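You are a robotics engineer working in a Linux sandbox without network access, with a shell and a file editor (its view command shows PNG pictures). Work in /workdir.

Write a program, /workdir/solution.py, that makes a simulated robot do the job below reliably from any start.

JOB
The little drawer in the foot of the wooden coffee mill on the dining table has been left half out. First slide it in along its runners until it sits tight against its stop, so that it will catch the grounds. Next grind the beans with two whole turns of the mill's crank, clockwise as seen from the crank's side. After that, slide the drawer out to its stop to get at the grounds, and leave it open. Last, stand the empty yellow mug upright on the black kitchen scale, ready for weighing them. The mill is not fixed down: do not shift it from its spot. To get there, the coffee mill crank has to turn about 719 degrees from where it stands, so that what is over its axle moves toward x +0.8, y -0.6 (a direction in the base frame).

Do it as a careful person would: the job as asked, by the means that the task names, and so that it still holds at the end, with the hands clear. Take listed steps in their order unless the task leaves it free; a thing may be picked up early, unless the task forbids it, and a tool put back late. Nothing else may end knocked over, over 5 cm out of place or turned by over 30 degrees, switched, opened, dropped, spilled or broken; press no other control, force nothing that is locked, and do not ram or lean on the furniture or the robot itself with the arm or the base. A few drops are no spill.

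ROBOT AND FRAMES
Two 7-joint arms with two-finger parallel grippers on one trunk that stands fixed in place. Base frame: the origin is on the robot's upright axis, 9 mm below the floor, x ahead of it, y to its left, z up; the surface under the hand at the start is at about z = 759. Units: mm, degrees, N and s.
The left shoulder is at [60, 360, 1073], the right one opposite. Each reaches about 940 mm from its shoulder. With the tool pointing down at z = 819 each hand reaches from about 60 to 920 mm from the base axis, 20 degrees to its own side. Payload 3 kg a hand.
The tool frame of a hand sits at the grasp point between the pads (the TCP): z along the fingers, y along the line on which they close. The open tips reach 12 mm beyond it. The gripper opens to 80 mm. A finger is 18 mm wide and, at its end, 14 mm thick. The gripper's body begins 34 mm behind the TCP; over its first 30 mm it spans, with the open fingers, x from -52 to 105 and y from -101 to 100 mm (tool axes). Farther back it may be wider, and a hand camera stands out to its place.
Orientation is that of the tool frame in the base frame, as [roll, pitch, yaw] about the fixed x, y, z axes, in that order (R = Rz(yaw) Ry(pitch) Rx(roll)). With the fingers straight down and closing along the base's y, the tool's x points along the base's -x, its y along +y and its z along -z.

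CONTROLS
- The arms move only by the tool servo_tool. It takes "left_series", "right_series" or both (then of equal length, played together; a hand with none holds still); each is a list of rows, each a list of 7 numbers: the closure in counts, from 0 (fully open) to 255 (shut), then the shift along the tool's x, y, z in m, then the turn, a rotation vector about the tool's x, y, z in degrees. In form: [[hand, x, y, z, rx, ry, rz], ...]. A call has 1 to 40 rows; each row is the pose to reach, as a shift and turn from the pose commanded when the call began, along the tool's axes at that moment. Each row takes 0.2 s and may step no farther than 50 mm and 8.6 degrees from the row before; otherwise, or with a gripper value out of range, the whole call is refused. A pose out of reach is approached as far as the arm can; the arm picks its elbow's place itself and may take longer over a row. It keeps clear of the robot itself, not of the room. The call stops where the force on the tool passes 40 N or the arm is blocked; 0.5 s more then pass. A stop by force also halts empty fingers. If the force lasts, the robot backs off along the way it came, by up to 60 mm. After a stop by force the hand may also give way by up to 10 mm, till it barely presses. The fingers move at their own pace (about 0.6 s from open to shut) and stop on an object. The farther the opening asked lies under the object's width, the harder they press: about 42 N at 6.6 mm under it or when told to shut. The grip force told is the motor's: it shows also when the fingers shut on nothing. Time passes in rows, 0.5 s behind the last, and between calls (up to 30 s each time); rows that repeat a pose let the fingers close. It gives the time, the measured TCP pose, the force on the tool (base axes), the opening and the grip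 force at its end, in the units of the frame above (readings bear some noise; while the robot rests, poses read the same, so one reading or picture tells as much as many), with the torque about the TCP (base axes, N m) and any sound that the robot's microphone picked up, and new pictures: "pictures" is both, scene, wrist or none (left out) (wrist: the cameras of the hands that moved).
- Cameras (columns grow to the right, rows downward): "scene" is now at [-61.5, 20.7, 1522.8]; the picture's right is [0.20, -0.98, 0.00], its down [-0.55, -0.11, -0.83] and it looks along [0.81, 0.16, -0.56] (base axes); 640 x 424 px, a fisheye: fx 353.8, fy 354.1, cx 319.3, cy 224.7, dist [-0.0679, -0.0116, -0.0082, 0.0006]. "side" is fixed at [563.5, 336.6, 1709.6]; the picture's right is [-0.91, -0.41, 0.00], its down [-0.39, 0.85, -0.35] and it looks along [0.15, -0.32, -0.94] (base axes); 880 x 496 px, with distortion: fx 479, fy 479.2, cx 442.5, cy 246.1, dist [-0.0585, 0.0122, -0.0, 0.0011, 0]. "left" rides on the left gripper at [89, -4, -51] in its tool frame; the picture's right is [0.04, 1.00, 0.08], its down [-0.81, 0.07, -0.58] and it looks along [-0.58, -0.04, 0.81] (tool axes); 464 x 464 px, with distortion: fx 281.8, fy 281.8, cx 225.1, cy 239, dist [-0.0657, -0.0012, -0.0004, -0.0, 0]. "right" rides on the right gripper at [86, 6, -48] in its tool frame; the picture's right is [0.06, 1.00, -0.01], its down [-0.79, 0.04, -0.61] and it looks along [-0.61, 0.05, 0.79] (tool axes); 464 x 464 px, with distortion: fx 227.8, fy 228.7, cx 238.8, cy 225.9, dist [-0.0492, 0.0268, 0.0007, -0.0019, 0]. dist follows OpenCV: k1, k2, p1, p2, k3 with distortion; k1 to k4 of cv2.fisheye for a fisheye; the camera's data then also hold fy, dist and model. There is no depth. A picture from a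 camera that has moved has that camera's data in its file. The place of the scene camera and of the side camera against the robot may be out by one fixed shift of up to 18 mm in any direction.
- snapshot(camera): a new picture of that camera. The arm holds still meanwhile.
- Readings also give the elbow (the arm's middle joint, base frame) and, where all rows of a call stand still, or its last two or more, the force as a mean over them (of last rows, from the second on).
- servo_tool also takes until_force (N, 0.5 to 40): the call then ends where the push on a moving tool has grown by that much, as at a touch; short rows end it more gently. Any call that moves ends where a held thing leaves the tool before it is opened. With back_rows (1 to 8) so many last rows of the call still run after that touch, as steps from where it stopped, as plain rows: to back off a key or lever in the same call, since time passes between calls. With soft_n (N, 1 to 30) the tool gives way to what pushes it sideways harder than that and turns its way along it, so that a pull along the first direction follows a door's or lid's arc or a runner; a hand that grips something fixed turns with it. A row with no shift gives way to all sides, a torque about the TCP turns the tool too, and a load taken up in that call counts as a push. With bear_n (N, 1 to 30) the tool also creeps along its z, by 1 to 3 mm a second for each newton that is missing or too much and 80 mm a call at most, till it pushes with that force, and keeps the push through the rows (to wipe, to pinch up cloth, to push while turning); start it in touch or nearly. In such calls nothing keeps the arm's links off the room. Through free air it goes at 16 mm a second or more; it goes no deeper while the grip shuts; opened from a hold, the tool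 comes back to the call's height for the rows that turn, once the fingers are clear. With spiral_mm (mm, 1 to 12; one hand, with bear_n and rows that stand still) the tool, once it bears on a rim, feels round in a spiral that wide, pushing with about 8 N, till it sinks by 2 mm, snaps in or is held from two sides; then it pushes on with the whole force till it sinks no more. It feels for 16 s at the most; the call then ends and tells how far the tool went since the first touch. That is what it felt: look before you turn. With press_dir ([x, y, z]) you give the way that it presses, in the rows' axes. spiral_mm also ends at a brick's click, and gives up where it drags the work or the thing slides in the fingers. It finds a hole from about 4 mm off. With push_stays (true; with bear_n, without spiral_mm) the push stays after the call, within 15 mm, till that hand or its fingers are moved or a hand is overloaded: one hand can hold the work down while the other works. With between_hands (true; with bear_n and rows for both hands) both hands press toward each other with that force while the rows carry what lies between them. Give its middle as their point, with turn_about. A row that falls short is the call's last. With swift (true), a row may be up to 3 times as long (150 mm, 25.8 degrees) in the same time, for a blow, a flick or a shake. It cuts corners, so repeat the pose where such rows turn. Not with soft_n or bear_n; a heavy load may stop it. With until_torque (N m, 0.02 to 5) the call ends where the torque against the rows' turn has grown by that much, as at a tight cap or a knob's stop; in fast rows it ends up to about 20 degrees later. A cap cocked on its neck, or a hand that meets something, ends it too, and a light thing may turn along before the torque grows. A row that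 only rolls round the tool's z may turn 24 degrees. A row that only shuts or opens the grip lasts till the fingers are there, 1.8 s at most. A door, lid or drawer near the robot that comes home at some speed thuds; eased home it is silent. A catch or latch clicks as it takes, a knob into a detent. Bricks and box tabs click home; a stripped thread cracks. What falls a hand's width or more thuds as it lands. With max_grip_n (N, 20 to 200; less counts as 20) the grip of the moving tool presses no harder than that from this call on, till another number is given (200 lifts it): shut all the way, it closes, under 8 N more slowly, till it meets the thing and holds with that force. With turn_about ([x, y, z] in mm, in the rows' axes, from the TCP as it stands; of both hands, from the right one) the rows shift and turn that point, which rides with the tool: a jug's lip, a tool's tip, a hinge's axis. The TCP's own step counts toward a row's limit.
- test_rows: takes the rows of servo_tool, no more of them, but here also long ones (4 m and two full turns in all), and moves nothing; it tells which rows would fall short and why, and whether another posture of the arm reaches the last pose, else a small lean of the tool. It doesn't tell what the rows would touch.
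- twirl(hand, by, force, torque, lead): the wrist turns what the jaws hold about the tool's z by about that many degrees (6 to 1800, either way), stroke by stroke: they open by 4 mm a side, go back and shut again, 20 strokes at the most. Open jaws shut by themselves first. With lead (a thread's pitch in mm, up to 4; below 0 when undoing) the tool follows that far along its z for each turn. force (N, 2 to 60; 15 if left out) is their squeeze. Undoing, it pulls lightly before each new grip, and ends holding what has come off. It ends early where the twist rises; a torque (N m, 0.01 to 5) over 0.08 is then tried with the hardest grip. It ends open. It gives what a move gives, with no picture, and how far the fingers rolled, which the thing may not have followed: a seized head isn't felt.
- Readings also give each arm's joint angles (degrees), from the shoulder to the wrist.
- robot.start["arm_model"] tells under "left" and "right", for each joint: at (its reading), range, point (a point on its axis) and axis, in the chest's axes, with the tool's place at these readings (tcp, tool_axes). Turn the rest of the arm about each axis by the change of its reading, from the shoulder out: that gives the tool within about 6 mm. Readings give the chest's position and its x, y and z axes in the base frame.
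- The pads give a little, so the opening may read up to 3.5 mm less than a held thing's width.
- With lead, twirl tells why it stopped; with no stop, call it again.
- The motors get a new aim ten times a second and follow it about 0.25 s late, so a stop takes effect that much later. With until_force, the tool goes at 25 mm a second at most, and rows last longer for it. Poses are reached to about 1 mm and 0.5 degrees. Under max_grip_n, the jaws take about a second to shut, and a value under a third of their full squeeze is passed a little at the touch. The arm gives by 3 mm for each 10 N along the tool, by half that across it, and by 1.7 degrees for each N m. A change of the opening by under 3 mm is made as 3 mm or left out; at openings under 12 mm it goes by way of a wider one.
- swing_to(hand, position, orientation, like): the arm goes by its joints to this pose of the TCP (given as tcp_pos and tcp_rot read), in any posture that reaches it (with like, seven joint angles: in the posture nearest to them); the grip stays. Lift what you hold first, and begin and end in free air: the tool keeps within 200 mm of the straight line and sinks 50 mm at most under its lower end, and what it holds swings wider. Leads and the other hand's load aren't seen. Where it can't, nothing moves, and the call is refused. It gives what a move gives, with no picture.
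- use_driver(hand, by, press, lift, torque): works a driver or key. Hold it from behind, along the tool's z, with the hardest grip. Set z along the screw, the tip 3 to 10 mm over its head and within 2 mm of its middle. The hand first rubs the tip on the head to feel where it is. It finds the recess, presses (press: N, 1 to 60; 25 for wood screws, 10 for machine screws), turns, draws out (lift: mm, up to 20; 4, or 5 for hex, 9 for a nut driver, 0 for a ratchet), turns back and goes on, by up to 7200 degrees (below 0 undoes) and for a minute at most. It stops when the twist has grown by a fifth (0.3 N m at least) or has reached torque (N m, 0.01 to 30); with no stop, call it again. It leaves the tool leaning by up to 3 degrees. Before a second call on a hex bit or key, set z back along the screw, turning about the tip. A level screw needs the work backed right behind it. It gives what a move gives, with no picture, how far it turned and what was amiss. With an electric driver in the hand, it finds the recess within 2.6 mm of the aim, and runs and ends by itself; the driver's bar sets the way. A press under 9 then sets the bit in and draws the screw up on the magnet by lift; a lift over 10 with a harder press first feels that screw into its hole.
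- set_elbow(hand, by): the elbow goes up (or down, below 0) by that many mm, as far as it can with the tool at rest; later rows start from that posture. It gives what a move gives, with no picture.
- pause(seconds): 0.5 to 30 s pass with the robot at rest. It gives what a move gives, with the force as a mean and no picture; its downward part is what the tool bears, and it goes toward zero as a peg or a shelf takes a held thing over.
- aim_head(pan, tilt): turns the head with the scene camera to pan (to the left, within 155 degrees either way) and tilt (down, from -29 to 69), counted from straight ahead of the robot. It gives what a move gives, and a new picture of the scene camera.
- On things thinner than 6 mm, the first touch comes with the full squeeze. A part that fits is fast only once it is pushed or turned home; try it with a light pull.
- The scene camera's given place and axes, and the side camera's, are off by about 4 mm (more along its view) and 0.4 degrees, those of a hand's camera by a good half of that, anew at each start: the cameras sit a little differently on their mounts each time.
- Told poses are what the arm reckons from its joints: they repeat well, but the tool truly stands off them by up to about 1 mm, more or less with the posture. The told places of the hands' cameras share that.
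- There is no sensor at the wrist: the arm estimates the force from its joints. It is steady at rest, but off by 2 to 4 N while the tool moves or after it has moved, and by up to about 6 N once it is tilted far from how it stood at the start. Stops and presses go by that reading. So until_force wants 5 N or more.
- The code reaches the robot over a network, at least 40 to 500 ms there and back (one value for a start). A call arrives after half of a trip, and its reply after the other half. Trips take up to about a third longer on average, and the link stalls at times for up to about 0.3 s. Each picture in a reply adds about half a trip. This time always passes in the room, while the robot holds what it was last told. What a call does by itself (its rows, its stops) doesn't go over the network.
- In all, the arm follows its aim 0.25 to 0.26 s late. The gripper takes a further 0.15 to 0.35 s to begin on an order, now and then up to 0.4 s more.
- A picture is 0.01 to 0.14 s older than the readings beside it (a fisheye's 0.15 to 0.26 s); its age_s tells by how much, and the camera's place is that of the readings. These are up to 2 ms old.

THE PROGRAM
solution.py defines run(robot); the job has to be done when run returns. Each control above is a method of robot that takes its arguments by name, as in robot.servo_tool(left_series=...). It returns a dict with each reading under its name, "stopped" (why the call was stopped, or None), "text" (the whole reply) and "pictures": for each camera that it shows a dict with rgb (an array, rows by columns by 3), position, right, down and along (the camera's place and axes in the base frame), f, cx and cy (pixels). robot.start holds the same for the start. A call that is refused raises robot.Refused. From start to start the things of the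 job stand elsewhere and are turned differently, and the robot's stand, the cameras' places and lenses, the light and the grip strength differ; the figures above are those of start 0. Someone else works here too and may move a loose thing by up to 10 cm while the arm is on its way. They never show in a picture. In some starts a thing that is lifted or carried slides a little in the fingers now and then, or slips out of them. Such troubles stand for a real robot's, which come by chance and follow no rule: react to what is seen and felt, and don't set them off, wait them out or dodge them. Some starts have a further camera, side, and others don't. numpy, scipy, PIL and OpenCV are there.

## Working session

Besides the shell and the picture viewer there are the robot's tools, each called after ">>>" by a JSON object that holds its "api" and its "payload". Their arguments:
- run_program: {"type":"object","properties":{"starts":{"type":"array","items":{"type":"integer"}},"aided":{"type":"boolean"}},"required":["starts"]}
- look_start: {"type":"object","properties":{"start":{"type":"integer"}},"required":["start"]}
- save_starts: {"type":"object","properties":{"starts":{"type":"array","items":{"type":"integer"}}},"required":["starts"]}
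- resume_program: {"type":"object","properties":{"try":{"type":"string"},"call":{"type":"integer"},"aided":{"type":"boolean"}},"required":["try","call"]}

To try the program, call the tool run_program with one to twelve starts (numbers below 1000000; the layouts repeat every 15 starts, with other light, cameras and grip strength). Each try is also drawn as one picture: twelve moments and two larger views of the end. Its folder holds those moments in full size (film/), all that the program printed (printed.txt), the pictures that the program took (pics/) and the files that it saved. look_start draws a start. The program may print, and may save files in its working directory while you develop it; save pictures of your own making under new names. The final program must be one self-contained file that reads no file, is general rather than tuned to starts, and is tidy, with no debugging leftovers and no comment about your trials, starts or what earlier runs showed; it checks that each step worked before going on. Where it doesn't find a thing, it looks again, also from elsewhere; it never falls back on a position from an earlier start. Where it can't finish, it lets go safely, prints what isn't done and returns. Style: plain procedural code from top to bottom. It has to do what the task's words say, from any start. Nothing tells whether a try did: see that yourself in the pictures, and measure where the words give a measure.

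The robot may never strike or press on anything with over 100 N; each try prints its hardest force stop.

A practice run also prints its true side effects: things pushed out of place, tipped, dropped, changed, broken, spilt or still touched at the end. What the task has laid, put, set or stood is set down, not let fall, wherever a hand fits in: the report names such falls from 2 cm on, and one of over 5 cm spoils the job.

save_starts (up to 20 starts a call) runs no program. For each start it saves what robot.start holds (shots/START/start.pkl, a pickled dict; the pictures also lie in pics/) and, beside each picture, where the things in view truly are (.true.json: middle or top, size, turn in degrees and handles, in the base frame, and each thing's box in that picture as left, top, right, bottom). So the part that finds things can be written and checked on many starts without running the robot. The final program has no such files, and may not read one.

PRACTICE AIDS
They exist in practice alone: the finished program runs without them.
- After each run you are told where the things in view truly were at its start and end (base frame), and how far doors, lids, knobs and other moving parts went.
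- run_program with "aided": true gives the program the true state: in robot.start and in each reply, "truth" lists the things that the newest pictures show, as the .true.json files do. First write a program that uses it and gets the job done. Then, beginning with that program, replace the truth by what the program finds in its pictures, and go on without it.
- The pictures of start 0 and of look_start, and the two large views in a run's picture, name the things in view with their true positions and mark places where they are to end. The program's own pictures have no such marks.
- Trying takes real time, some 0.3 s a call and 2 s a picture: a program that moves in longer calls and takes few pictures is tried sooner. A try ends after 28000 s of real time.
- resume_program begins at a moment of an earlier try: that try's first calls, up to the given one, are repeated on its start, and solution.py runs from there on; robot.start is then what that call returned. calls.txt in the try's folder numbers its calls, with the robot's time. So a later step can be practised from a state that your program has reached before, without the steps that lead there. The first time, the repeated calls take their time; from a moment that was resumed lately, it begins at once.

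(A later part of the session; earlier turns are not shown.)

>>> {"api": "run_program", "payload": {"starts": [105,106,107,108,109,110,111,112,113,114,115,116]}}

```text
start 105: the program ran to its end; ended at 394 s after 193 calls; force stops 0; side effects: none; picture: runs/020_start105/film.png
truly, at the start (base frame, mm): coffee mill drawer middle [780.0, 61.0, 787.0], slid to 30.0 (shut 0.0, open 65.0); coffee mill crank middle [793.0, -39.0, 853.0], turned to 1.4 degrees (shut 0.0, open 360.0); mug middle [750.0, -273.0, 805.0], turned 160.0 degrees; kitchen scale pan top [745.0, 319.0, 777.0], turned -102.0 degrees; kitchen scale tare button middle [632.0, 286.0, 778.0], slid to -0.0 (shut 0.0, open 2.0); chess rook middle [744.0, -494.0, 795.0], turned -144.0 degrees; chess knight middle [780.0, -467.0, 798.0], turned -144.0 degrees; chess bishop middle [816.0, -441.0, 801.0], turned -144.0 degrees; kitchen scale middle [728.0, 322.0, 768.0], turned -102.0 degrees; chess queen middle [852.0, -414.0, 805.0], turned -144.0 degrees; chess pawn middle [770.0, -530.0, 792.0], turned 126.0 degrees; chess pawn middle [806.0, -503.0, 792.0], turned 126.0 degrees; chess king middle [888.0, -387.0, 808.0], turned -144.0 degrees; chess pawn middle [843.0, -477.0, 792.0], turned 126.0 degrees
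truly, at the end (base frame, mm): coffee mill drawer middle [753.0, 82.0, 787.0], slid to 64.8 (shut 0.0, open 65.0); coffee mill crank middle [793.0, -40.0, 849.0], turned to 727.8 degrees (shut 0.0, open 360.0); mug middle [727.0, 323.0, 823.0], turned 158.0 degrees; kitchen scale pan top [745.0, 319.0, 777.0], turned -102.0 degrees; kitchen scale tare button middle [632.0, 286.0, 778.0], slid to -0.0 (shut 0.0, open 2.0); chess rook middle [744.0, -494.0, 795.0], turned -144.0 degrees; chess pawn middle [770.0, -530.0, 792.0], turned 126.0 degrees
truly, parts that move: coffee mill drawer slides from 0 (shut) to 65 (open) mm: 30 at the start, -0 to 64.8 on the way, 64.8 at the end; coffee mill crank turns from 0 (shut) to 360 (open) degrees: 1.4 at the start, 1.4 to 727.8 on the way, 727.8 at the end; kitchen scale tare button slides from 0 (shut) to 2 (open) mm: -0 at the start, -0 to -0 on the way, -0 at the end; spray bottle trigger turns from 0 (shut) to 20 (open) degrees: -0 at the start, -0 to -0 on the way, -0 at the end
Done: shut the drawer
Done: turn the crank twice
Done: open the drawer
Done: stand the mug on the scale
Done: check that the drawer is open

start 106: the program ran to its end; ended at 406 s after 198 calls; force stops 0; side effects: none; picture: runs/020_start106/film.png
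truly, at the start (base frame, mm): coffee mill drawer middle [805.0, 79.0, 768.0], slid to 30.0 (shut 0.0, open 65.0); coffee mill crank middle [815.0, -22.0, 835.0], turned to 1.4 degrees (shut 0.0, open 360.0); mug middle [647.0, -15.0, 787.0], turned -23.0 degrees; kitchen scale pan top [772.0, 366.0, 759.0], turned -67.0 degrees; kitchen scale tare button middle [698.0, 275.0, 760.0], slid to -0.0 (shut 0.0, open 2.0); kitchen scale middle [755.0, 359.0, 750.0], turned -67.0 degrees; chess queen middle [841.0, -441.0, 787.0], turned -148.0 degrees; chess bishop middle [803.0, -465.0, 783.0], turned -148.0 degrees; coffee mill middle [834.0, 54.0, 826.0], turned -131.0 degrees; chess king middle [879.0, -417.0, 790.0], turned -148.0 degrees; chess knight middle [765.0, -489.0, 780.0], turned -148.0 degrees; chess rook middle [727.0, -513.0, 777.0], turned -148.0 degrees; chess bishop middle [917.0, -393.0, 783.0], turned -148.0 degrees; chess knight middle [955.0, -368.0, 780.0], turned -148.0 degrees; chess pawn middle [827.0, -503.0, 774.0], turned 122.0 degrees; chess pawn middle [865.0, -479.0, 774.0], turned 122.0 degrees
truly, at the end (base frame, mm): coffee mill drawer middle [779.0, 101.0, 768.0], slid to 65.0 (shut 0.0, open 65.0); coffee mill crank middle [814.0, -22.0, 831.0], turned to 727.8 degrees (shut 0.0, open 360.0); mug middle [788.0, 357.0, 805.0], turned -26.0 degrees; kitchen scale pan top [772.0, 366.0, 759.0], turned -67.0 degrees; chess rook middle [727.0, -513.0, 777.0], turned -148.0 degrees
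truly, parts that move: coffee mill drawer slides from 0 (shut) to 65 (open) mm: 30 at the start, -0 to 65 on the way, 65 at the end; coffee mill crank turns from 0 (shut) to 360 (open) degrees: 1.4 at the start, 1.4 to 727.8 on the way, 727.8 at the end; kitchen scale tare button slides from 0 (shut) to 2 (open) mm: -0 at the start, -0 to -0 on the way, -0 at the end; spray bottle trigger turns from 0 (shut) to 20 (open) degrees: -0 at the start, -0 to -0 on the way, -0 at the end
Done: shut the drawer
Done: turn the crank twice
Done: open the drawer
Done: stand the mug on the scale
Done: check that the drawer is open

start 107: the program ran to its end; ended at 386 s after 211 calls; force stops 0; side effects: none; picture: runs/020_start107/film.png
truly, at the start (base frame, mm): coffee mill drawer middle [738.0, -89.0, 776.0], slid to 28.2 (shut 0.0, open 65.0); coffee mill crank middle [730.0, -189.0, 843.0], turned to 1.4 degrees (shut 0.0, open 360.0); mug middle [688.0, -366.0, 794.0], turned -123.0 degrees; kitchen scale pan top [765.0, 174.0, 766.0], turned -95.0 degrees; kitchen scale tare button middle [656.0, 128.0, 767.0], slid to -0.0 (shut 0.0, open 2.0); kitchen scale middle [747.0, 175.0, 757.0], turned -95.0 degrees; chess rook middle [662.0, -619.0, 784.0], turned -166.0 degrees; coffee mill middle [762.0, -118.0, 834.0], turned -141.0 degrees; spray bottle trigger middle [906.0, 354.0, 974.0], turned to -0.0 degrees (shut 0.0, open 20.0)
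truly, at the end (base frame, mm): coffee mill drawer middle [716.0, -60.0, 776.0], slid to 65.0 (shut 0.0, open 65.0); coffee mill crank middle [730.0, -188.0, 840.0], turned to 725.3 degrees (shut 0.0, open 360.0); mug middle [756.0, 159.0, 812.0], turned -119.0 degrees; kitchen scale pan top [765.0, 174.0, 766.0], turned -95.0 degrees; chess rook middle [662.0, -619.0, 784.0], turned -166.0 degrees; chess knight middle [706.0, -608.0, 787.0], turned -166.0 degrees; chess pawn middle [673.0, -663.0, 781.0], turned 104.0 degrees
truly, parts that move: coffee mill drawer slides from 0 (shut) to 65 (open) mm: 28.2 at the start, -0 to 65 on the way, 65 at the end; coffee mill crank turns from 0 (shut) to 360 (open) degrees: 1.4 at the start, 1.4 to 725.3 on the way, 725.3 at the end; kitchen scale tare button slides from 0 (shut) to 2 (open) mm: -0 at the start, -0 to -0 on the way, -0 at the end; spray bottle trigger turns from 0 (shut) to 20 (open) degrees: -0 at the start, -0 to -0 on the way, -0 at the end
Done: shut the drawer
Done: turn the crank twice
Done: open the drawer
The mug touches down early: it may have slid in the fingers.
Done: stand the mug on the scale
Done: check that the drawer is open

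start 108: the program ran to its end; ended at 410 s after 203 calls; force stops 0; side effects: none; picture: runs/020_start108/film.png
truly, at the start (base frame, mm): coffee mill drawer middle [774.0, 34.0, 774.0], slid to 34.2 (shut 0.0, open 65.0); coffee mill crank middle [781.0, -69.0, 840.0], turned to 1.4 degrees (shut 0.0, open 360.0); mug middle [698.0, -197.0, 792.0], turned 112.0 degrees; kitchen scale pan top [771.0, 297.0, 764.0], turned -84.0 degrees; kitchen scale tare button middle [673.0, 232.0, 765.0], slid to -0.0 (shut 0.0, open 2.0); kitchen scale middle [753.0, 295.0, 755.0], turned -84.0 degrees; coffee mill middle [804.0, 5.0, 832.0], turned -134.0 degrees; chess rook middle [782.0, -512.0, 782.0], turned -157.0 degrees; chess knight middle [823.0, -494.0, 785.0], turned -157.0 degrees; chess bishop middle [864.0, -476.0, 788.0], turned -157.0 degrees; chess queen middle [906.0, -459.0, 792.0], turned -157.0 degrees; chess pawn middle [800.0, -554.0, 779.0], turned 113.0 degrees; chess king middle [947.0, -441.0, 795.0], turned -157.0 degrees; chess pawn middle [841.0, -536.0, 779.0], turned 113.0 degrees; chess pawn middle [882.0, -518.0, 779.0], turned 113.0 degrees; teaspoon middle [981.0, -205.0, 753.0], turned 50.0 degrees
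truly, at the end (base frame, mm): coffee mill drawer middle [752.0, 56.0, 774.0], slid to 65.0 (shut 0.0, open 65.0); coffee mill crank middle [781.0, -69.0, 837.0], turned to 726.8 degrees (shut 0.0, open 360.0); mug middle [764.0, 315.0, 810.0], turned 97.0 degrees; kitchen scale pan top [771.0, 297.0, 764.0], turned -84.0 degrees
truly, parts that move: coffee mill drawer slides from 0 (shut) to 65 (open) mm: 34.2 at the start, -0 to 65 on the way, 65 at the end; coffee mill crank turns from 0 (shut) to 360 (open) degrees: 1.4 at the start, 1.4 to 726.8 on the way, 726.8 at the end; kitchen scale tare button slides from 0 (shut) to 2 (open) mm: -0 at the start, -0 to -0 on the way, -0 at the end; spray bottle trigger turns from 0 (shut) to 20 (open) degrees: -0 at the start, -0 to -0 on the way, -0 at the end
The mug isn't where it stood.
Done: shut the drawer
Done: turn the crank twice
Done: open the drawer
Done: stand the mug on the scale
Done: check that the drawer is open

start 109: the program ran to its end; ended at 401 s after 199 calls; force stops 0; side effects: none; picture: runs/020_start109/film.png
truly, at the start (base frame, mm): coffee mill drawer middle [731.0, 19.0, 784.0], slid to 30.0 (shut 0.0, open 65.0); coffee mill crank middle [729.0, -82.0, 850.0], turned to 1.4 degrees (shut 0.0, open 360.0); mug middle [809.0, -279.0, 802.0], turned -152.0 degrees; kitchen scale pan top [746.0, 293.0, 774.0], turned -81.0 degrees; kitchen scale tare button middle [652.0, 223.0, 775.0], slid to -0.0 (shut 0.0, open 2.0); kitchen scale middle [729.0, 290.0, 765.0], turned -81.0 degrees; coffee mill middle [757.0, -10.0, 842.0], turned -137.0 degrees; chess rook middle [682.0, -483.0, 792.0], turned -170.0 degrees; chess knight middle [726.0, -475.0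, 795.0], turned -170.0 degrees; chess pawn middle [690.0, -527.0, 789.0], turned 100.0 degrees; chess bishop middle [771.0, -468.0, 798.0], turned -170.0 degrees; chess pawn middle [734.0, -520.0, 789.0], turned 100.0 degrees; spray bottle middle [872.0, 438.0, 891.0], turned 169.0 degrees; spray bottle trigger middle [908.0, 431.0, 981.0], turned to -0.0 degrees (shut 0.0, open 20.0); chess queen middle [815.0, -460.0, 802.0], turned -170.0 degrees
truly, at the end (base frame, mm): coffee mill drawer middle [707.0, 45.0, 784.0], slid to 65.0 (shut 0.0, open 65.0); coffee mill crank middle [729.0, -82.0, 847.0], turned to 727.2 degrees (shut 0.0, open 360.0); mug middle [728.0, 288.0, 820.0], turned -151.0 degrees; kitchen scale pan top [746.0, 293.0, 774.0], turned -81.0 degrees; chess rook middle [682.0, -483.0, 792.0], turned -170.0 degrees; chess pawn middle [690.0, -527.0, 789.0], turned 100.0 degrees; chess knight middle [726.0, -475.0, 795.0], turned -170.0 degrees; chess pawn middle [734.0, -520.0, 789.0], turned 100.0 degrees; chess bishop middle [771.0, -468.0, 798.0], turned -170.0 degrees
truly, parts that move: coffee mill drawer slides from 0 (shut) to 65 (open) mm: 30 at the start, -0 to 65 on the way, 65 at the end; coffee mill crank turns from 0 (shut) to 360 (open) degrees: 1.4 at the start, 1.4 to 727.2 on the way, 727.2 at the end; kitchen scale tare button slides from 0 (shut) to 2 (open) mm: -0 at the start, -0 to -0 on the way, -0 at the end; spray bottle trigger turns from 0 (shut) to 20 (open) degrees: -0 at the start, -0 to -0 on the way, -0 at the end
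Done: shut the drawer
Done: turn the crank twice
Done: open the drawer
Done: stand the mug on the scale
Done: check that the drawer is open

start 110: the program ran to its end; ended at 446 s after 194 calls; force stops 0; side effects: none; picture: runs/020_start110/film.png
truly, at the start (base frame, mm): coffee mill drawer middle [802.0, 78.0, 781.0], slid to 34.1 (shut 0.0, open 65.0); coffee mill crank middle [811.0, -25.0, 847.0], turned to 1.4 degrees (shut 0.0, open 360.0); mug middle [701.0, -263.0, 799.0], turned 105.0 degrees; kitchen scale pan top [785.0, 345.0, 771.0], turned -97.0 degrees; kitchen scale tare button middle [675.0, 303.0, 772.0], slid to -0.0 (shut 0.0, open 2.0); kitchen scale middle [768.0, 347.0, 762.0], turned -97.0 degrees; chess bishop middle [865.0, -389.0, 795.0], turned -126.0 degrees; chess king middle [838.0, -425.0, 802.0], turned -126.0 degrees; chess knight middle [891.0, -353.0, 792.0], turned -126.0 degrees; chess queen middle [811.0, -462.0, 799.0], turned -126.0 degrees; chess rook middle [918.0, -317.0, 789.0], turned -126.0 degrees; chess bishop middle [785.0, -498.0, 795.0], turned -126.0 degrees; coffee mill middle [833.0, 49.0, 839.0], turned -133.0 degrees; chess pawn middle [901.0, -416.0, 786.0], turned 144.0 degrees; chess pawn middle [928.0, -380.0, 786.0], turned 144.0 degrees; chess pawn middle [874.0, -452.0, 786.0], turned 144.0 degrees
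truly, at the end (base frame, mm): coffee mill drawer middle [780.0, 99.0, 781.0], slid to 65.0 (shut 0.0, open 65.0); coffee mill crank middle [811.0, -25.0, 844.0], turned to 726.5 degrees (shut 0.0, open 360.0); mug middle [782.0, 359.0, 817.0], turned 103.0 degrees; kitchen scale pan top [785.0, 345.0, 771.0], turned -97.0 degrees; chess rook middle [731.0, -570.0, 789.0], turned -126.0 degrees; chess knight middle [758.0, -534.0, 792.0], turned -126.0 degrees
truly, parts that move: coffee mill drawer slides from 0 (shut) to 65 (open) mm: 34.1 at the start, -0 to 65 on the way, 65 at the end; coffee mill crank turns from 0 (shut) to 360 (open) degrees: 1.4 at the start, 1.4 to 726.5 on the way, 726.5 at the end; kitchen scale tare button slides from 0 (shut) to 2 (open) mm: -0 at the start, -0 to -0 on the way, -0 at the end; spray bottle trigger turns from 0 (shut) to 20 (open) degrees: -0 at the start, -0 to -0 on the way, -0 at the end
Done: shut the drawer
Done: turn the crank twice
Done: open the drawer
Done: stand the mug on the scale
Done: check that the drawer is open

start 111: the program ran to its end; ended at 456 s after 212 calls; force stops 0; side effects: none; picture: runs/020_start111/film.png
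truly, at the start (base frame, mm): coffee mill drawer middle [804.0, -18.0, 771.0], slid to 30.0 (shut 0.0, open 65.0); coffee mill crank middle [800.0, -118.0, 837.0], turned to 1.4 degrees (shut 0.0, open 360.0); mug middle [634.0, -196.0, 789.0], turned 110.0 degrees; kitchen scale pan top [807.0, 249.0, 761.0], turned -110.0 degrees; kitchen scale tare button middle [690.0, 234.0, 762.0], slid to -0.0 (shut 0.0, open 2.0); kitchen scale middle [790.0, 256.0, 752.0], turned -110.0 degrees; spray bottle trigger middle [945.0, 381.0, 968.0], turned to -0.0 degrees (shut 0.0, open 20.0); coffee mill middle [829.0, -47.0, 829.0], turned -139.0 degrees; spray bottle middle [939.0, 417.0, 878.0], turned 99.0 degrees
truly, at the end (base frame, mm): coffee mill drawer middle [780.0, 8.0, 771.0], slid to 65.0 (shut 0.0, open 65.0); coffee mill crank middle [800.0, -118.0, 835.0], turned to 724.7 degrees (shut 0.0, open 360.0); mug middle [801.0, 264.0, 807.0], turned 102.0 degrees; kitchen scale pan top [807.0, 249.0, 761.0], turned -110.0 degrees; chess rook middle [696.0, -570.0, 779.0], turned -168.0 degrees; chess pawn middle [706.0, -614.0, 776.0], turned 102.0 degrees; chess knight middle [740.0, -560.0, 782.0], turned -168.0 degrees
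truly, parts that move: coffee mill drawer slides from 0 (shut) to 65 (open) mm: 30 at the start, -0 to 65 on the way, 65 at the end; coffee mill crank turns from 0 (shut) to 360 (open) degrees: 1.4 at the start, 1.4 to 724.7 on the way, 724.7 at the end; kitchen scale tare button slides from 0 (shut) to 2 (open) mm: -0 at the start, -0 to -0 on the way, -0 at the end; spray bottle trigger turns from 0 (shut) to 20 (open) degrees: -0 at the start, -0 to -0 on the way, -0 at the end
The mug isn't where it stood.
Done: shut the drawer
Done: turn the crank twice
Done: open the drawer
Done: stand the mug on the scale
Done: check that the drawer is open

start 112: the program ran to its end; ended at 416 s after 198 calls; force stops 0; side effects: none; picture: runs/020_start112/film.png
truly, at the start (base frame, mm): coffee mill drawer middle [775.0, 52.0, 782.0], slid to 30.0 (shut 0.0, open 65.0); coffee mill crank middle [785.0, -48.0, 848.0], turned to 1.4 degrees (shut 0.0, open 360.0); mug middle [812.0, -119.0, 800.0], turned 179.0 degrees; kitchen scale pan top [752.0, 333.0, 772.0], turned -101.0 degrees; kitchen scale tare button middle [640.0, 298.0, 773.0], slid to -0.0 (shut 0.0, open 2.0); kitchen scale middle [734.0, 336.0, 763.0], turned -101.0 degrees; coffee mill middle [804.0, 27.0, 840.0], turned -130.0 degrees
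truly, at the end (base frame, mm): coffee mill drawer middle [748.0, 75.0, 782.0], slid to 65.0 (shut 0.0, open 65.0); coffee mill crank middle [785.0, -48.0, 845.0], turned to 726.1 degrees (shut 0.0, open 360.0); mug middle [738.0, 335.0, 818.0], turned 180.0 degrees; kitchen scale pan top [752.0, 333.0, 772.0], turned -101.0 degrees; kitchen scale tare button middle [640.0, 298.0, 773.0], slid to -0.0 (shut 0.0, open 2.0)
truly, parts that move: coffee mill drawer slides from 0 (shut) to 65 (open) mm: 30 at the start, 0 to 65 on the way, 65 at the end; coffee mill crank turns from 0 (shut) to 360 (open) degrees: 1.4 at the start, 1.4 to 726.1 on the way, 726.1 at the end; kitchen scale tare button slides from 0 (shut) to 2 (open) mm: -0 at the start, -0 to -0 on the way, -0 at the end; spray bottle trigger turns from 0 (shut) to 20 (open) degrees: -0 at the start, -0 to -0 on the way, -0 at the end
Done: shut the drawer
Done: turn the crank twice
Done: open the drawer
Done: stand the mug on the scale
Done: check that the drawer is open

start 113: the program ran to its end; ended at 401 s after 198 calls; force stops 0; side effects: none; picture: runs/020_start113/film.png
truly, at the start (base frame, mm): coffee mill drawer middle [739.0, 66.0, 771.0], slid to 25.8 (shut 0.0, open 65.0); coffee mill crank middle [740.0, -32.0, 838.0], turned to 1.4 degrees (shut 0.0, open 360.0); mug middle [825.0, -146.0, 789.0], turned 42.0 degrees; kitchen scale pan top [727.0, 350.0, 761.0], turned -106.0 degrees; kitchen scale tare button middle [612.0, 325.0, 762.0], slid to -0.0 (shut 0.0, open 2.0); chess king middle [792.0, -400.0, 792.0], turned -138.0 degrees; kitchen scale middle [710.0, 355.0, 752.0], turned -106.0 degrees; chess bishop middle [825.0, -370.0, 785.0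], turned -138.0 degrees; chess queen middle [758.0, -430.0, 789.0], turned -138.0 degrees; chess knight middle [859.0, -340.0, 782.0], turned -138.0 degrees; coffee mill middle [764.0, 42.0, 829.0], turned -134.0 degrees; chess bishop middle [725.0, -461.0, 785.0], turned -138.0 degrees; chess rook middle [892.0, -310.0, 779.0], turned -138.0 degrees; chess knight middle [692.0, -491.0, 782.0], turned -138.0 degrees; chess pawn middle [822.0, -434.0, 776.0], turned 132.0 degrees; chess pawn middle [855.0, -404.0, 776.0], turned 132.0 degrees
truly, at the end (base frame, mm): coffee mill drawer middle [711.0, 93.0, 771.0], slid to 65.0 (shut 0.0, open 65.0); coffee mill crank middle [740.0, -32.0, 835.0], turned to 725.9 degrees (shut 0.0, open 360.0); mug middle [738.0, 361.0, 807.0], turned 43.0 degrees; kitchen scale pan top [727.0, 350.0, 761.0], turned -106.0 degrees; chess rook middle [658.0, -521.0, 779.0], turned -138.0 degrees; chess knight middle [692.0, -491.0, 782.0], turned -138.0 degrees; kitchen scale tare button middle [612.0, 325.0, 762.0], slid to -0.0 (shut 0.0, open 2.0); chess pawn middle [688.0, -554.0, 776.0], turned 132.0 degrees; chess bishop middle [725.0, -461.0, 785.0], turned -138.0 degrees; chess pawn middle [722.0, -524.0, 776.0], turned 132.0 degrees; chess queen middle [758.0, -430.0, 789.0], turned -138.0 degrees; chess pawn middle [755.0, -494.0, 776.0], turned 132.0 degrees; kitchen scale middle [710.0, 355.0, 752.0], turned -106.0 degrees
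truly, parts that move: coffee mill drawer slides from 0 (shut) to 65 (open) mm: 25.8 at the start, -0 to 65 on the way, 65 at the end; coffee mill crank turns from 0 (shut) to 360 (open) degrees: 1.4 at the start, 1.4 to 725.9 on the way, 725.9 at the end; kitchen scale tare button slides from 0 (shut) to 2 (open) mm: -0 at the start, -0 to -0 on the way, -0 at the end; spray bottle trigger turns from 0 (shut) to 20 (open) degrees: -0 at the start, -0 to -0 on the way, -0 at the end
Done: shut the drawer
Done: turn the crank twice
Done: open the drawer
Done: stand the mug on the scale
Done: check that the drawer is open

start 114: the program ran to its end; ended at 399 s after 215 calls; force stops 0; side effects: none; picture: runs/020_start114/film.png
truly, at the start (base frame, mm): coffee mill drawer middle [807.0, -64.0, 768.0], slid to 27.1 (shut 0.0, open 65.0); coffee mill crank middle [795.0, -162.0, 834.0], turned to 1.4 degrees (shut 0.0, open 360.0); mug middle [719.0, -338.0, 786.0], turned 66.0 degrees; kitchen scale pan top [833.0, 209.0, 758.0], turned -78.0 degrees; kitchen scale tare button middle [743.0, 134.0, 759.0], slid to -0.0 (shut 0.0, open 2.0); kitchen scale middle [816.0, 205.0, 749.0], turned -78.0 degrees; coffee mill middle [829.0, -92.0, 826.0], turned -142.0 degrees; spray bottle trigger middle [1019.0, 333.0, 965.0], turned to -0.0 degrees (shut 0.0, open 20.0)
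truly, at the end (base frame, mm): coffee mill drawer middle [783.0, -34.0, 768.0], slid to 65.0 (shut 0.0, open 65.0); coffee mill crank middle [795.0, -162.0, 830.0], turned to 728.2 degrees (shut 0.0, open 360.0); mug middle [839.0, 225.0, 804.0], turned 66.0 degrees; kitchen scale pan top [833.0, 209.0, 758.0], turned -78.0 degrees
truly, parts that move: coffee mill drawer slides from 0 (shut) to 65 (open) mm: 27.1 at the start, -0 to 65 on the way, 65 at the end; coffee mill crank turns from 0 (shut) to 360 (open) degrees: 1.4 at the start, 1.4 to 728.2 on the way, 728.2 at the end; kitchen scale tare button slides from 0 (shut) to 2 (open) mm: -0 at the start, -0 to -0 on the way, -0 at the end; spray bottle trigger turns from 0 (shut) to 20 (open) degrees: -0 at the start, -0 to -0 on the way, -0 at the end
Done: shut the drawer
Done: turn the crank twice
Done: open the drawer
Done: stand the mug on the scale
Done: check that the drawer is open

start 115: the program ran to its end; ended at 375 s after 180 calls; force stops 0; side effects: none; picture: runs/020_start115/film.png
truly, at the start (base frame, mm): coffee mill drawer middle [787.0, 61.0, 781.0], slid to 31.9 (shut 0.0, open 65.0); coffee mill crank middle [799.0, -41.0, 848.0], turned to 1.4 degrees (shut 0.0, open 360.0); mug middle [668.0, -234.0, 800.0], turned 124.0 degrees; kitchen scale pan top [770.0, 331.0, 772.0], turned -103.0 degrees; kitchen scale tare button middle [656.0, 301.0, 773.0], slid to -0.0 (shut 0.0, open 2.0); kitchen scale middle [752.0, 335.0, 763.0], turned -103.0 degrees; chess rook middle [780.0, -454.0, 790.0], turned -173.0 degrees; chess knight middle [824.0, -449.0, 793.0], turned -173.0 degrees; chess pawn middle [785.0, -498.0, 787.0], turned 97.0 degrees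; coffee mill middle [818.0, 34.0, 839.0], turned -131.0 degrees; chess bishop middle [869.0, -443.0, 796.0], turned -173.0 degrees; chess pawn middle [830.0, -493.0, 787.0], turned 97.0 degrees
truly, at the end (base frame, mm): coffee mill drawer middle [762.0, 81.0, 781.0], slid to 64.9 (shut 0.0, open 65.0); coffee mill crank middle [798.0, -42.0, 845.0], turned to 726.4 degrees (shut 0.0, open 360.0); mug middle [758.0, 344.0, 818.0], turned 121.0 degrees; kitchen scale pan top [770.0, 331.0, 772.0], turned -103.0 degrees; kitchen scale tare button middle [656.0, 301.0, 773.0], slid to -0.0 (shut 0.0, open 2.0)
truly, parts that move: coffee mill drawer slides from 0 (shut) to 65 (open) mm: 31.9 at the start, -0 to 64.9 on the way, 64.9 at the end; coffee mill crank turns from 0 (shut) to 360 (open) degrees: 1.4 at the start, 1.4 to 726.4 on the way, 726.4 at the end; kitchen scale tare button slides from 0 (shut) to 2 (open) mm: -0 at the start, -0 to -0 on the way, -0 at the end; spray bottle trigger turns from 0 (shut) to 20 (open) degrees: -0 at the start, -0 to -0 on the way, -0 at the end
Done: shut the drawer
Done: turn the crank twice
Done: open the drawer
Done: stand the mug on the scale
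Done: check that the drawer is open

start 116: the program ran to its end; ended at 440 s after 212 calls; force stops 1, the hardest at 46 N; side effects: none; picture: runs/020_start116/film.png
truly, at the start (base frame, mm): coffee mill drawer middle [751.0, 60.0, 771.0], slid to 30.0 (shut 0.0, open 65.0); coffee mill crank middle [761.0, -40.0, 838.0], turned to 1.4 degrees (shut 0.0, open 360.0); mug middle [842.0, -146.0, 790.0], turned 72.0 degrees; kitchen scale pan top [721.0, 332.0, 762.0], turned -93.0 degrees; kitchen scale tare button middle [614.0, 283.0, 763.0], slid to -0.0 (shut 0.0, open 2.0); kitchen scale middle [703.0, 333.0, 753.0], turned -93.0 degrees; coffee mill middle [780.0, 35.0, 829.0], turned -131.0 degrees; spray bottle trigger middle [901.0, 465.0, 969.0], turned to -0.0 degrees (shut 0.0, open 20.0); chess rook middle [771.0, -445.0, 780.0], turned -161.0 degrees; spray bottle middle [871.0, 486.0, 878.0], turned 146.0 degrees; chess knight middle [813.0, -430.0, 783.0], turned -161.0 degrees
truly, at the end (base frame, mm): coffee mill drawer middle [724.0, 83.0, 771.0], slid to 65.0 (shut 0.0, open 65.0); coffee mill crank middle [761.0, -40.0, 835.0], turned to 726.0 degrees (shut 0.0, open 360.0); mug middle [714.0, 350.0, 808.0], turned 101.0 degrees; kitchen scale pan top [722.0, 334.0, 762.0], turned -94.0 degrees; kitchen scale tare button middle [614.0, 285.0, 763.0], slid to -0.0 (shut 0.0, open 2.0)
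truly, parts that move: coffee mill drawer slides from 0 (shut) to 65 (open) mm: 30 at the start, -0 to 65 on the way, 65 at the end; coffee mill crank turns from 0 (shut) to 360 (open) degrees: 1.4 at the start, 1.4 to 726 on the way, 726 at the end; kitchen scale tare button slides from 0 (shut) to 2 (open) mm: -0 at the start, -0 to -0 on the way, -0 at the end; spray bottle trigger turns from 0 (shut) to 20 (open) degrees: -0 at the start, -0 to -0 on the way, -0 at the end
Done: shut the drawer
Done: turn the crank twice
Done: open the drawer
The mug has slipped out of the fingers.
Done: stand the mug on the scale
Done: check that the drawer is open
```

View /workdir/runs/020_start116/film.png

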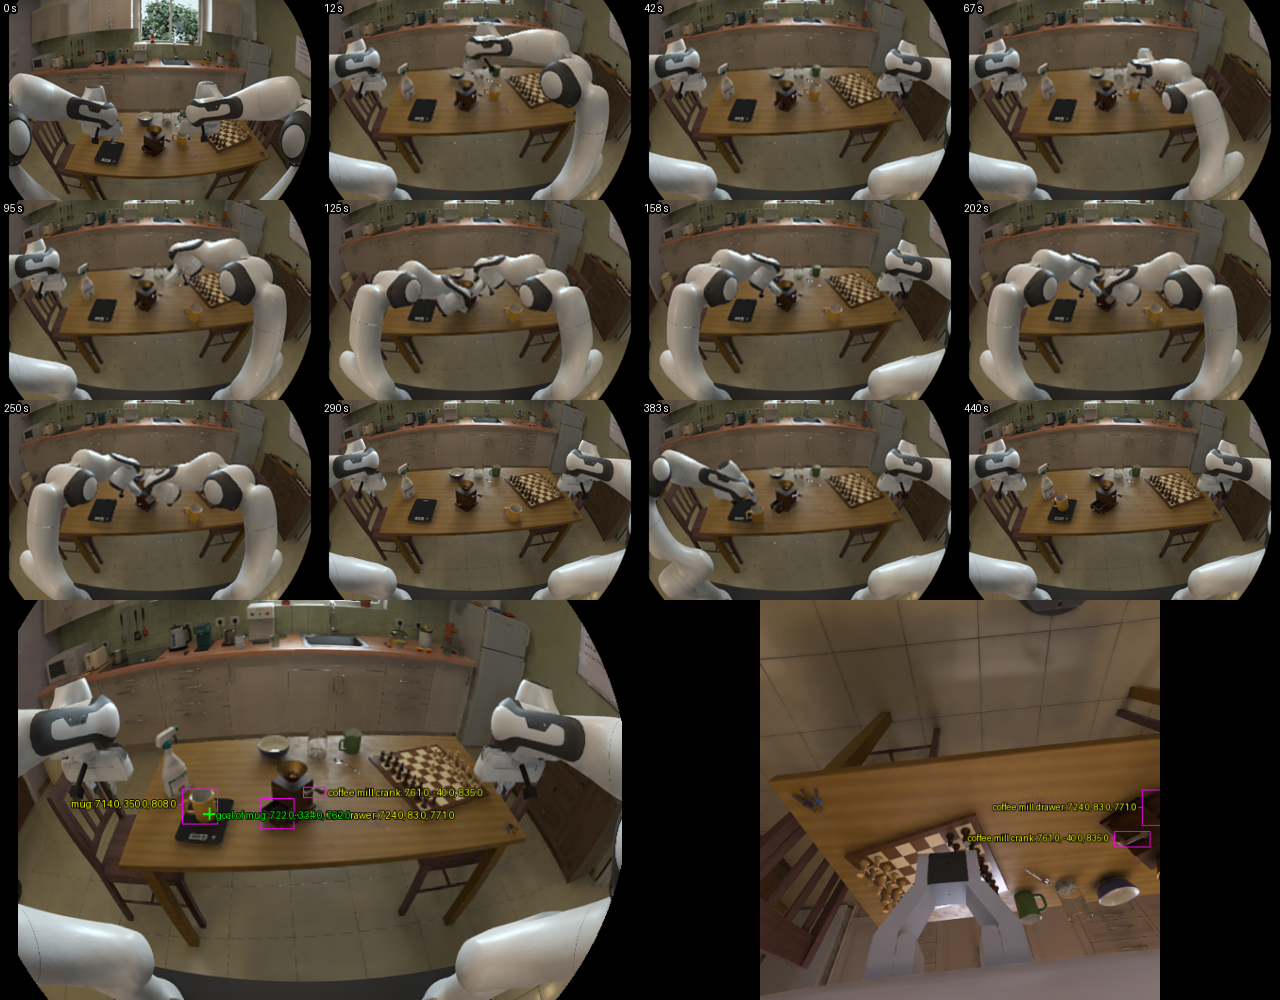

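```bash
cd /workdir && ls runs/020_start116 runs/020_start116/pics runs/020_start116/film && tail -n 62 runs/020_start116/calls.txt | cut -c1-260
```

```text
runs/020_start116:
calls.txt
film
film.png
pics
printed.txt
solution.py

runs/020_start116/film:
00_0s.png
01_12s.png
02_42s.png
03_67s.png
04_95s.png
05_125s.png
06_158s.png
07_202s.png
08_250s.png
09_290s.png
10_383s.png
11_440s.png

runs/020_start116/pics:
000_left.json
000_left.png
000_right.json
000_right.png
000_scene.json
000_scene.png
000_side.json
000_side.png
001_scene.json
001_scene.png
005_scene.json
005_scene.png
008_right.json
008_right.png
010_right.json
010_right.png
014_right.json
014_right.png
019_left.json
019_left.png
022_left.json
022_left.png
025_left.json
025_left.png
032_scene.json
032_scene.png
033_scene.json
033_scene.png
035_right.json
035_right.png
040_right.json
040_right.png
055_right.json
055_right.png
061_right.json
061_right.png
069_left.json
069_left.png
079_left.json
079_left.png
087_scene.json
087_scene.png
092_left.json
092_left.png
100_right.json
100_right.png
101_scene.json
101_scene.png
112_right.json
112_right.png
113_scene.json
113_scene.png
124_right.json
124_right.png
125_scene.json
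125_scene.png
137_right.json
137_right.png
138_scene.json
138_scene.png
149_right.json
149_right.png
150_scene.json
150_scene.png
161_right.json
161_right.png
170_scene.json
170_scene.png
174_right.json
174_right.png
181_left.json
181_left.png
193_left.json
193_left.png
201_right.json
201_right.png
204_left.json
204_left.png
209_left.json
209_left.png
220_left.json
220_left.png
222_left.json
222_left.png
226_left.json
226_left.png
233_scene.json
233_scene.png
239_left.json
239_left.png
241_left.json
241_left.png
243_left.json
243_left.png
151 307.7 s servo_tool
152 310.6 s servo_tool
153 310.8 s snapshot
154 313.6 s servo_tool
155 316.5 s servo_tool
156 318.4 s servo_tool
157 319.5 s servo_tool
158 322.6 s servo_tool
159 325.8 s servo_tool
160 327.1 s servo_tool
161 328.8 s servo_tool
162 330.5 s servo_tool
163 332.2 s servo_tool
164 332.4 s snapshot
165 334.9 s servo_tool
166 337.5 s servo_tool
167 338.6 s servo_tool
168 342.0 s servo_tool
169 344.9 s servo_tool
170 347.6 s servo_tool
171 347.8 s snapshot
172 350.5 s servo_tool
173 353.3 s servo_tool
174 353.5 s snapshot
175 357.6 s servo_tool
176 361.5 s servo_tool
177 363.2 s servo_tool
178 363.4 s snapshot
179 365.2 s servo_tool
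180 367.7 s servo_tool
181 369.0 s servo_tool
182 370.9 s servo_tool
183 379.6 s servo_tool
184 381.7 s servo_tool
185 383.4 s servo_tool
186 384.5 s servo_tool
187 386.4 s servo_tool
188 386.6 s snapshot
189 395.6 s servo_tool
190 395.8 s snapshot
191 397.9 s servo_tool
192 399.4 s servo_tool
193 401.1 s servo_tool
194 401.3 s snapshot
195 404.3 s servo_tool
196 406.9 s servo_tool
197 408.4 s servo_tool
198 410.3 s servo_tool
199 413.7 s servo_tool
200 413.9 s snapshot
201 418.9 s servo_tool
202 420.2 s servo_tool
203 421.9 s servo_tool
204 423.2 s servo_tool
205 424.6 s servo_tool
206 424.8 s snapshot
207 426.4 s servo_tool
208 426.6 s snapshot
209 429.8 s servo_tool
210 429.9 s snapshot
211 433.9 s servo_tool
212 439.5 s swing_to
```

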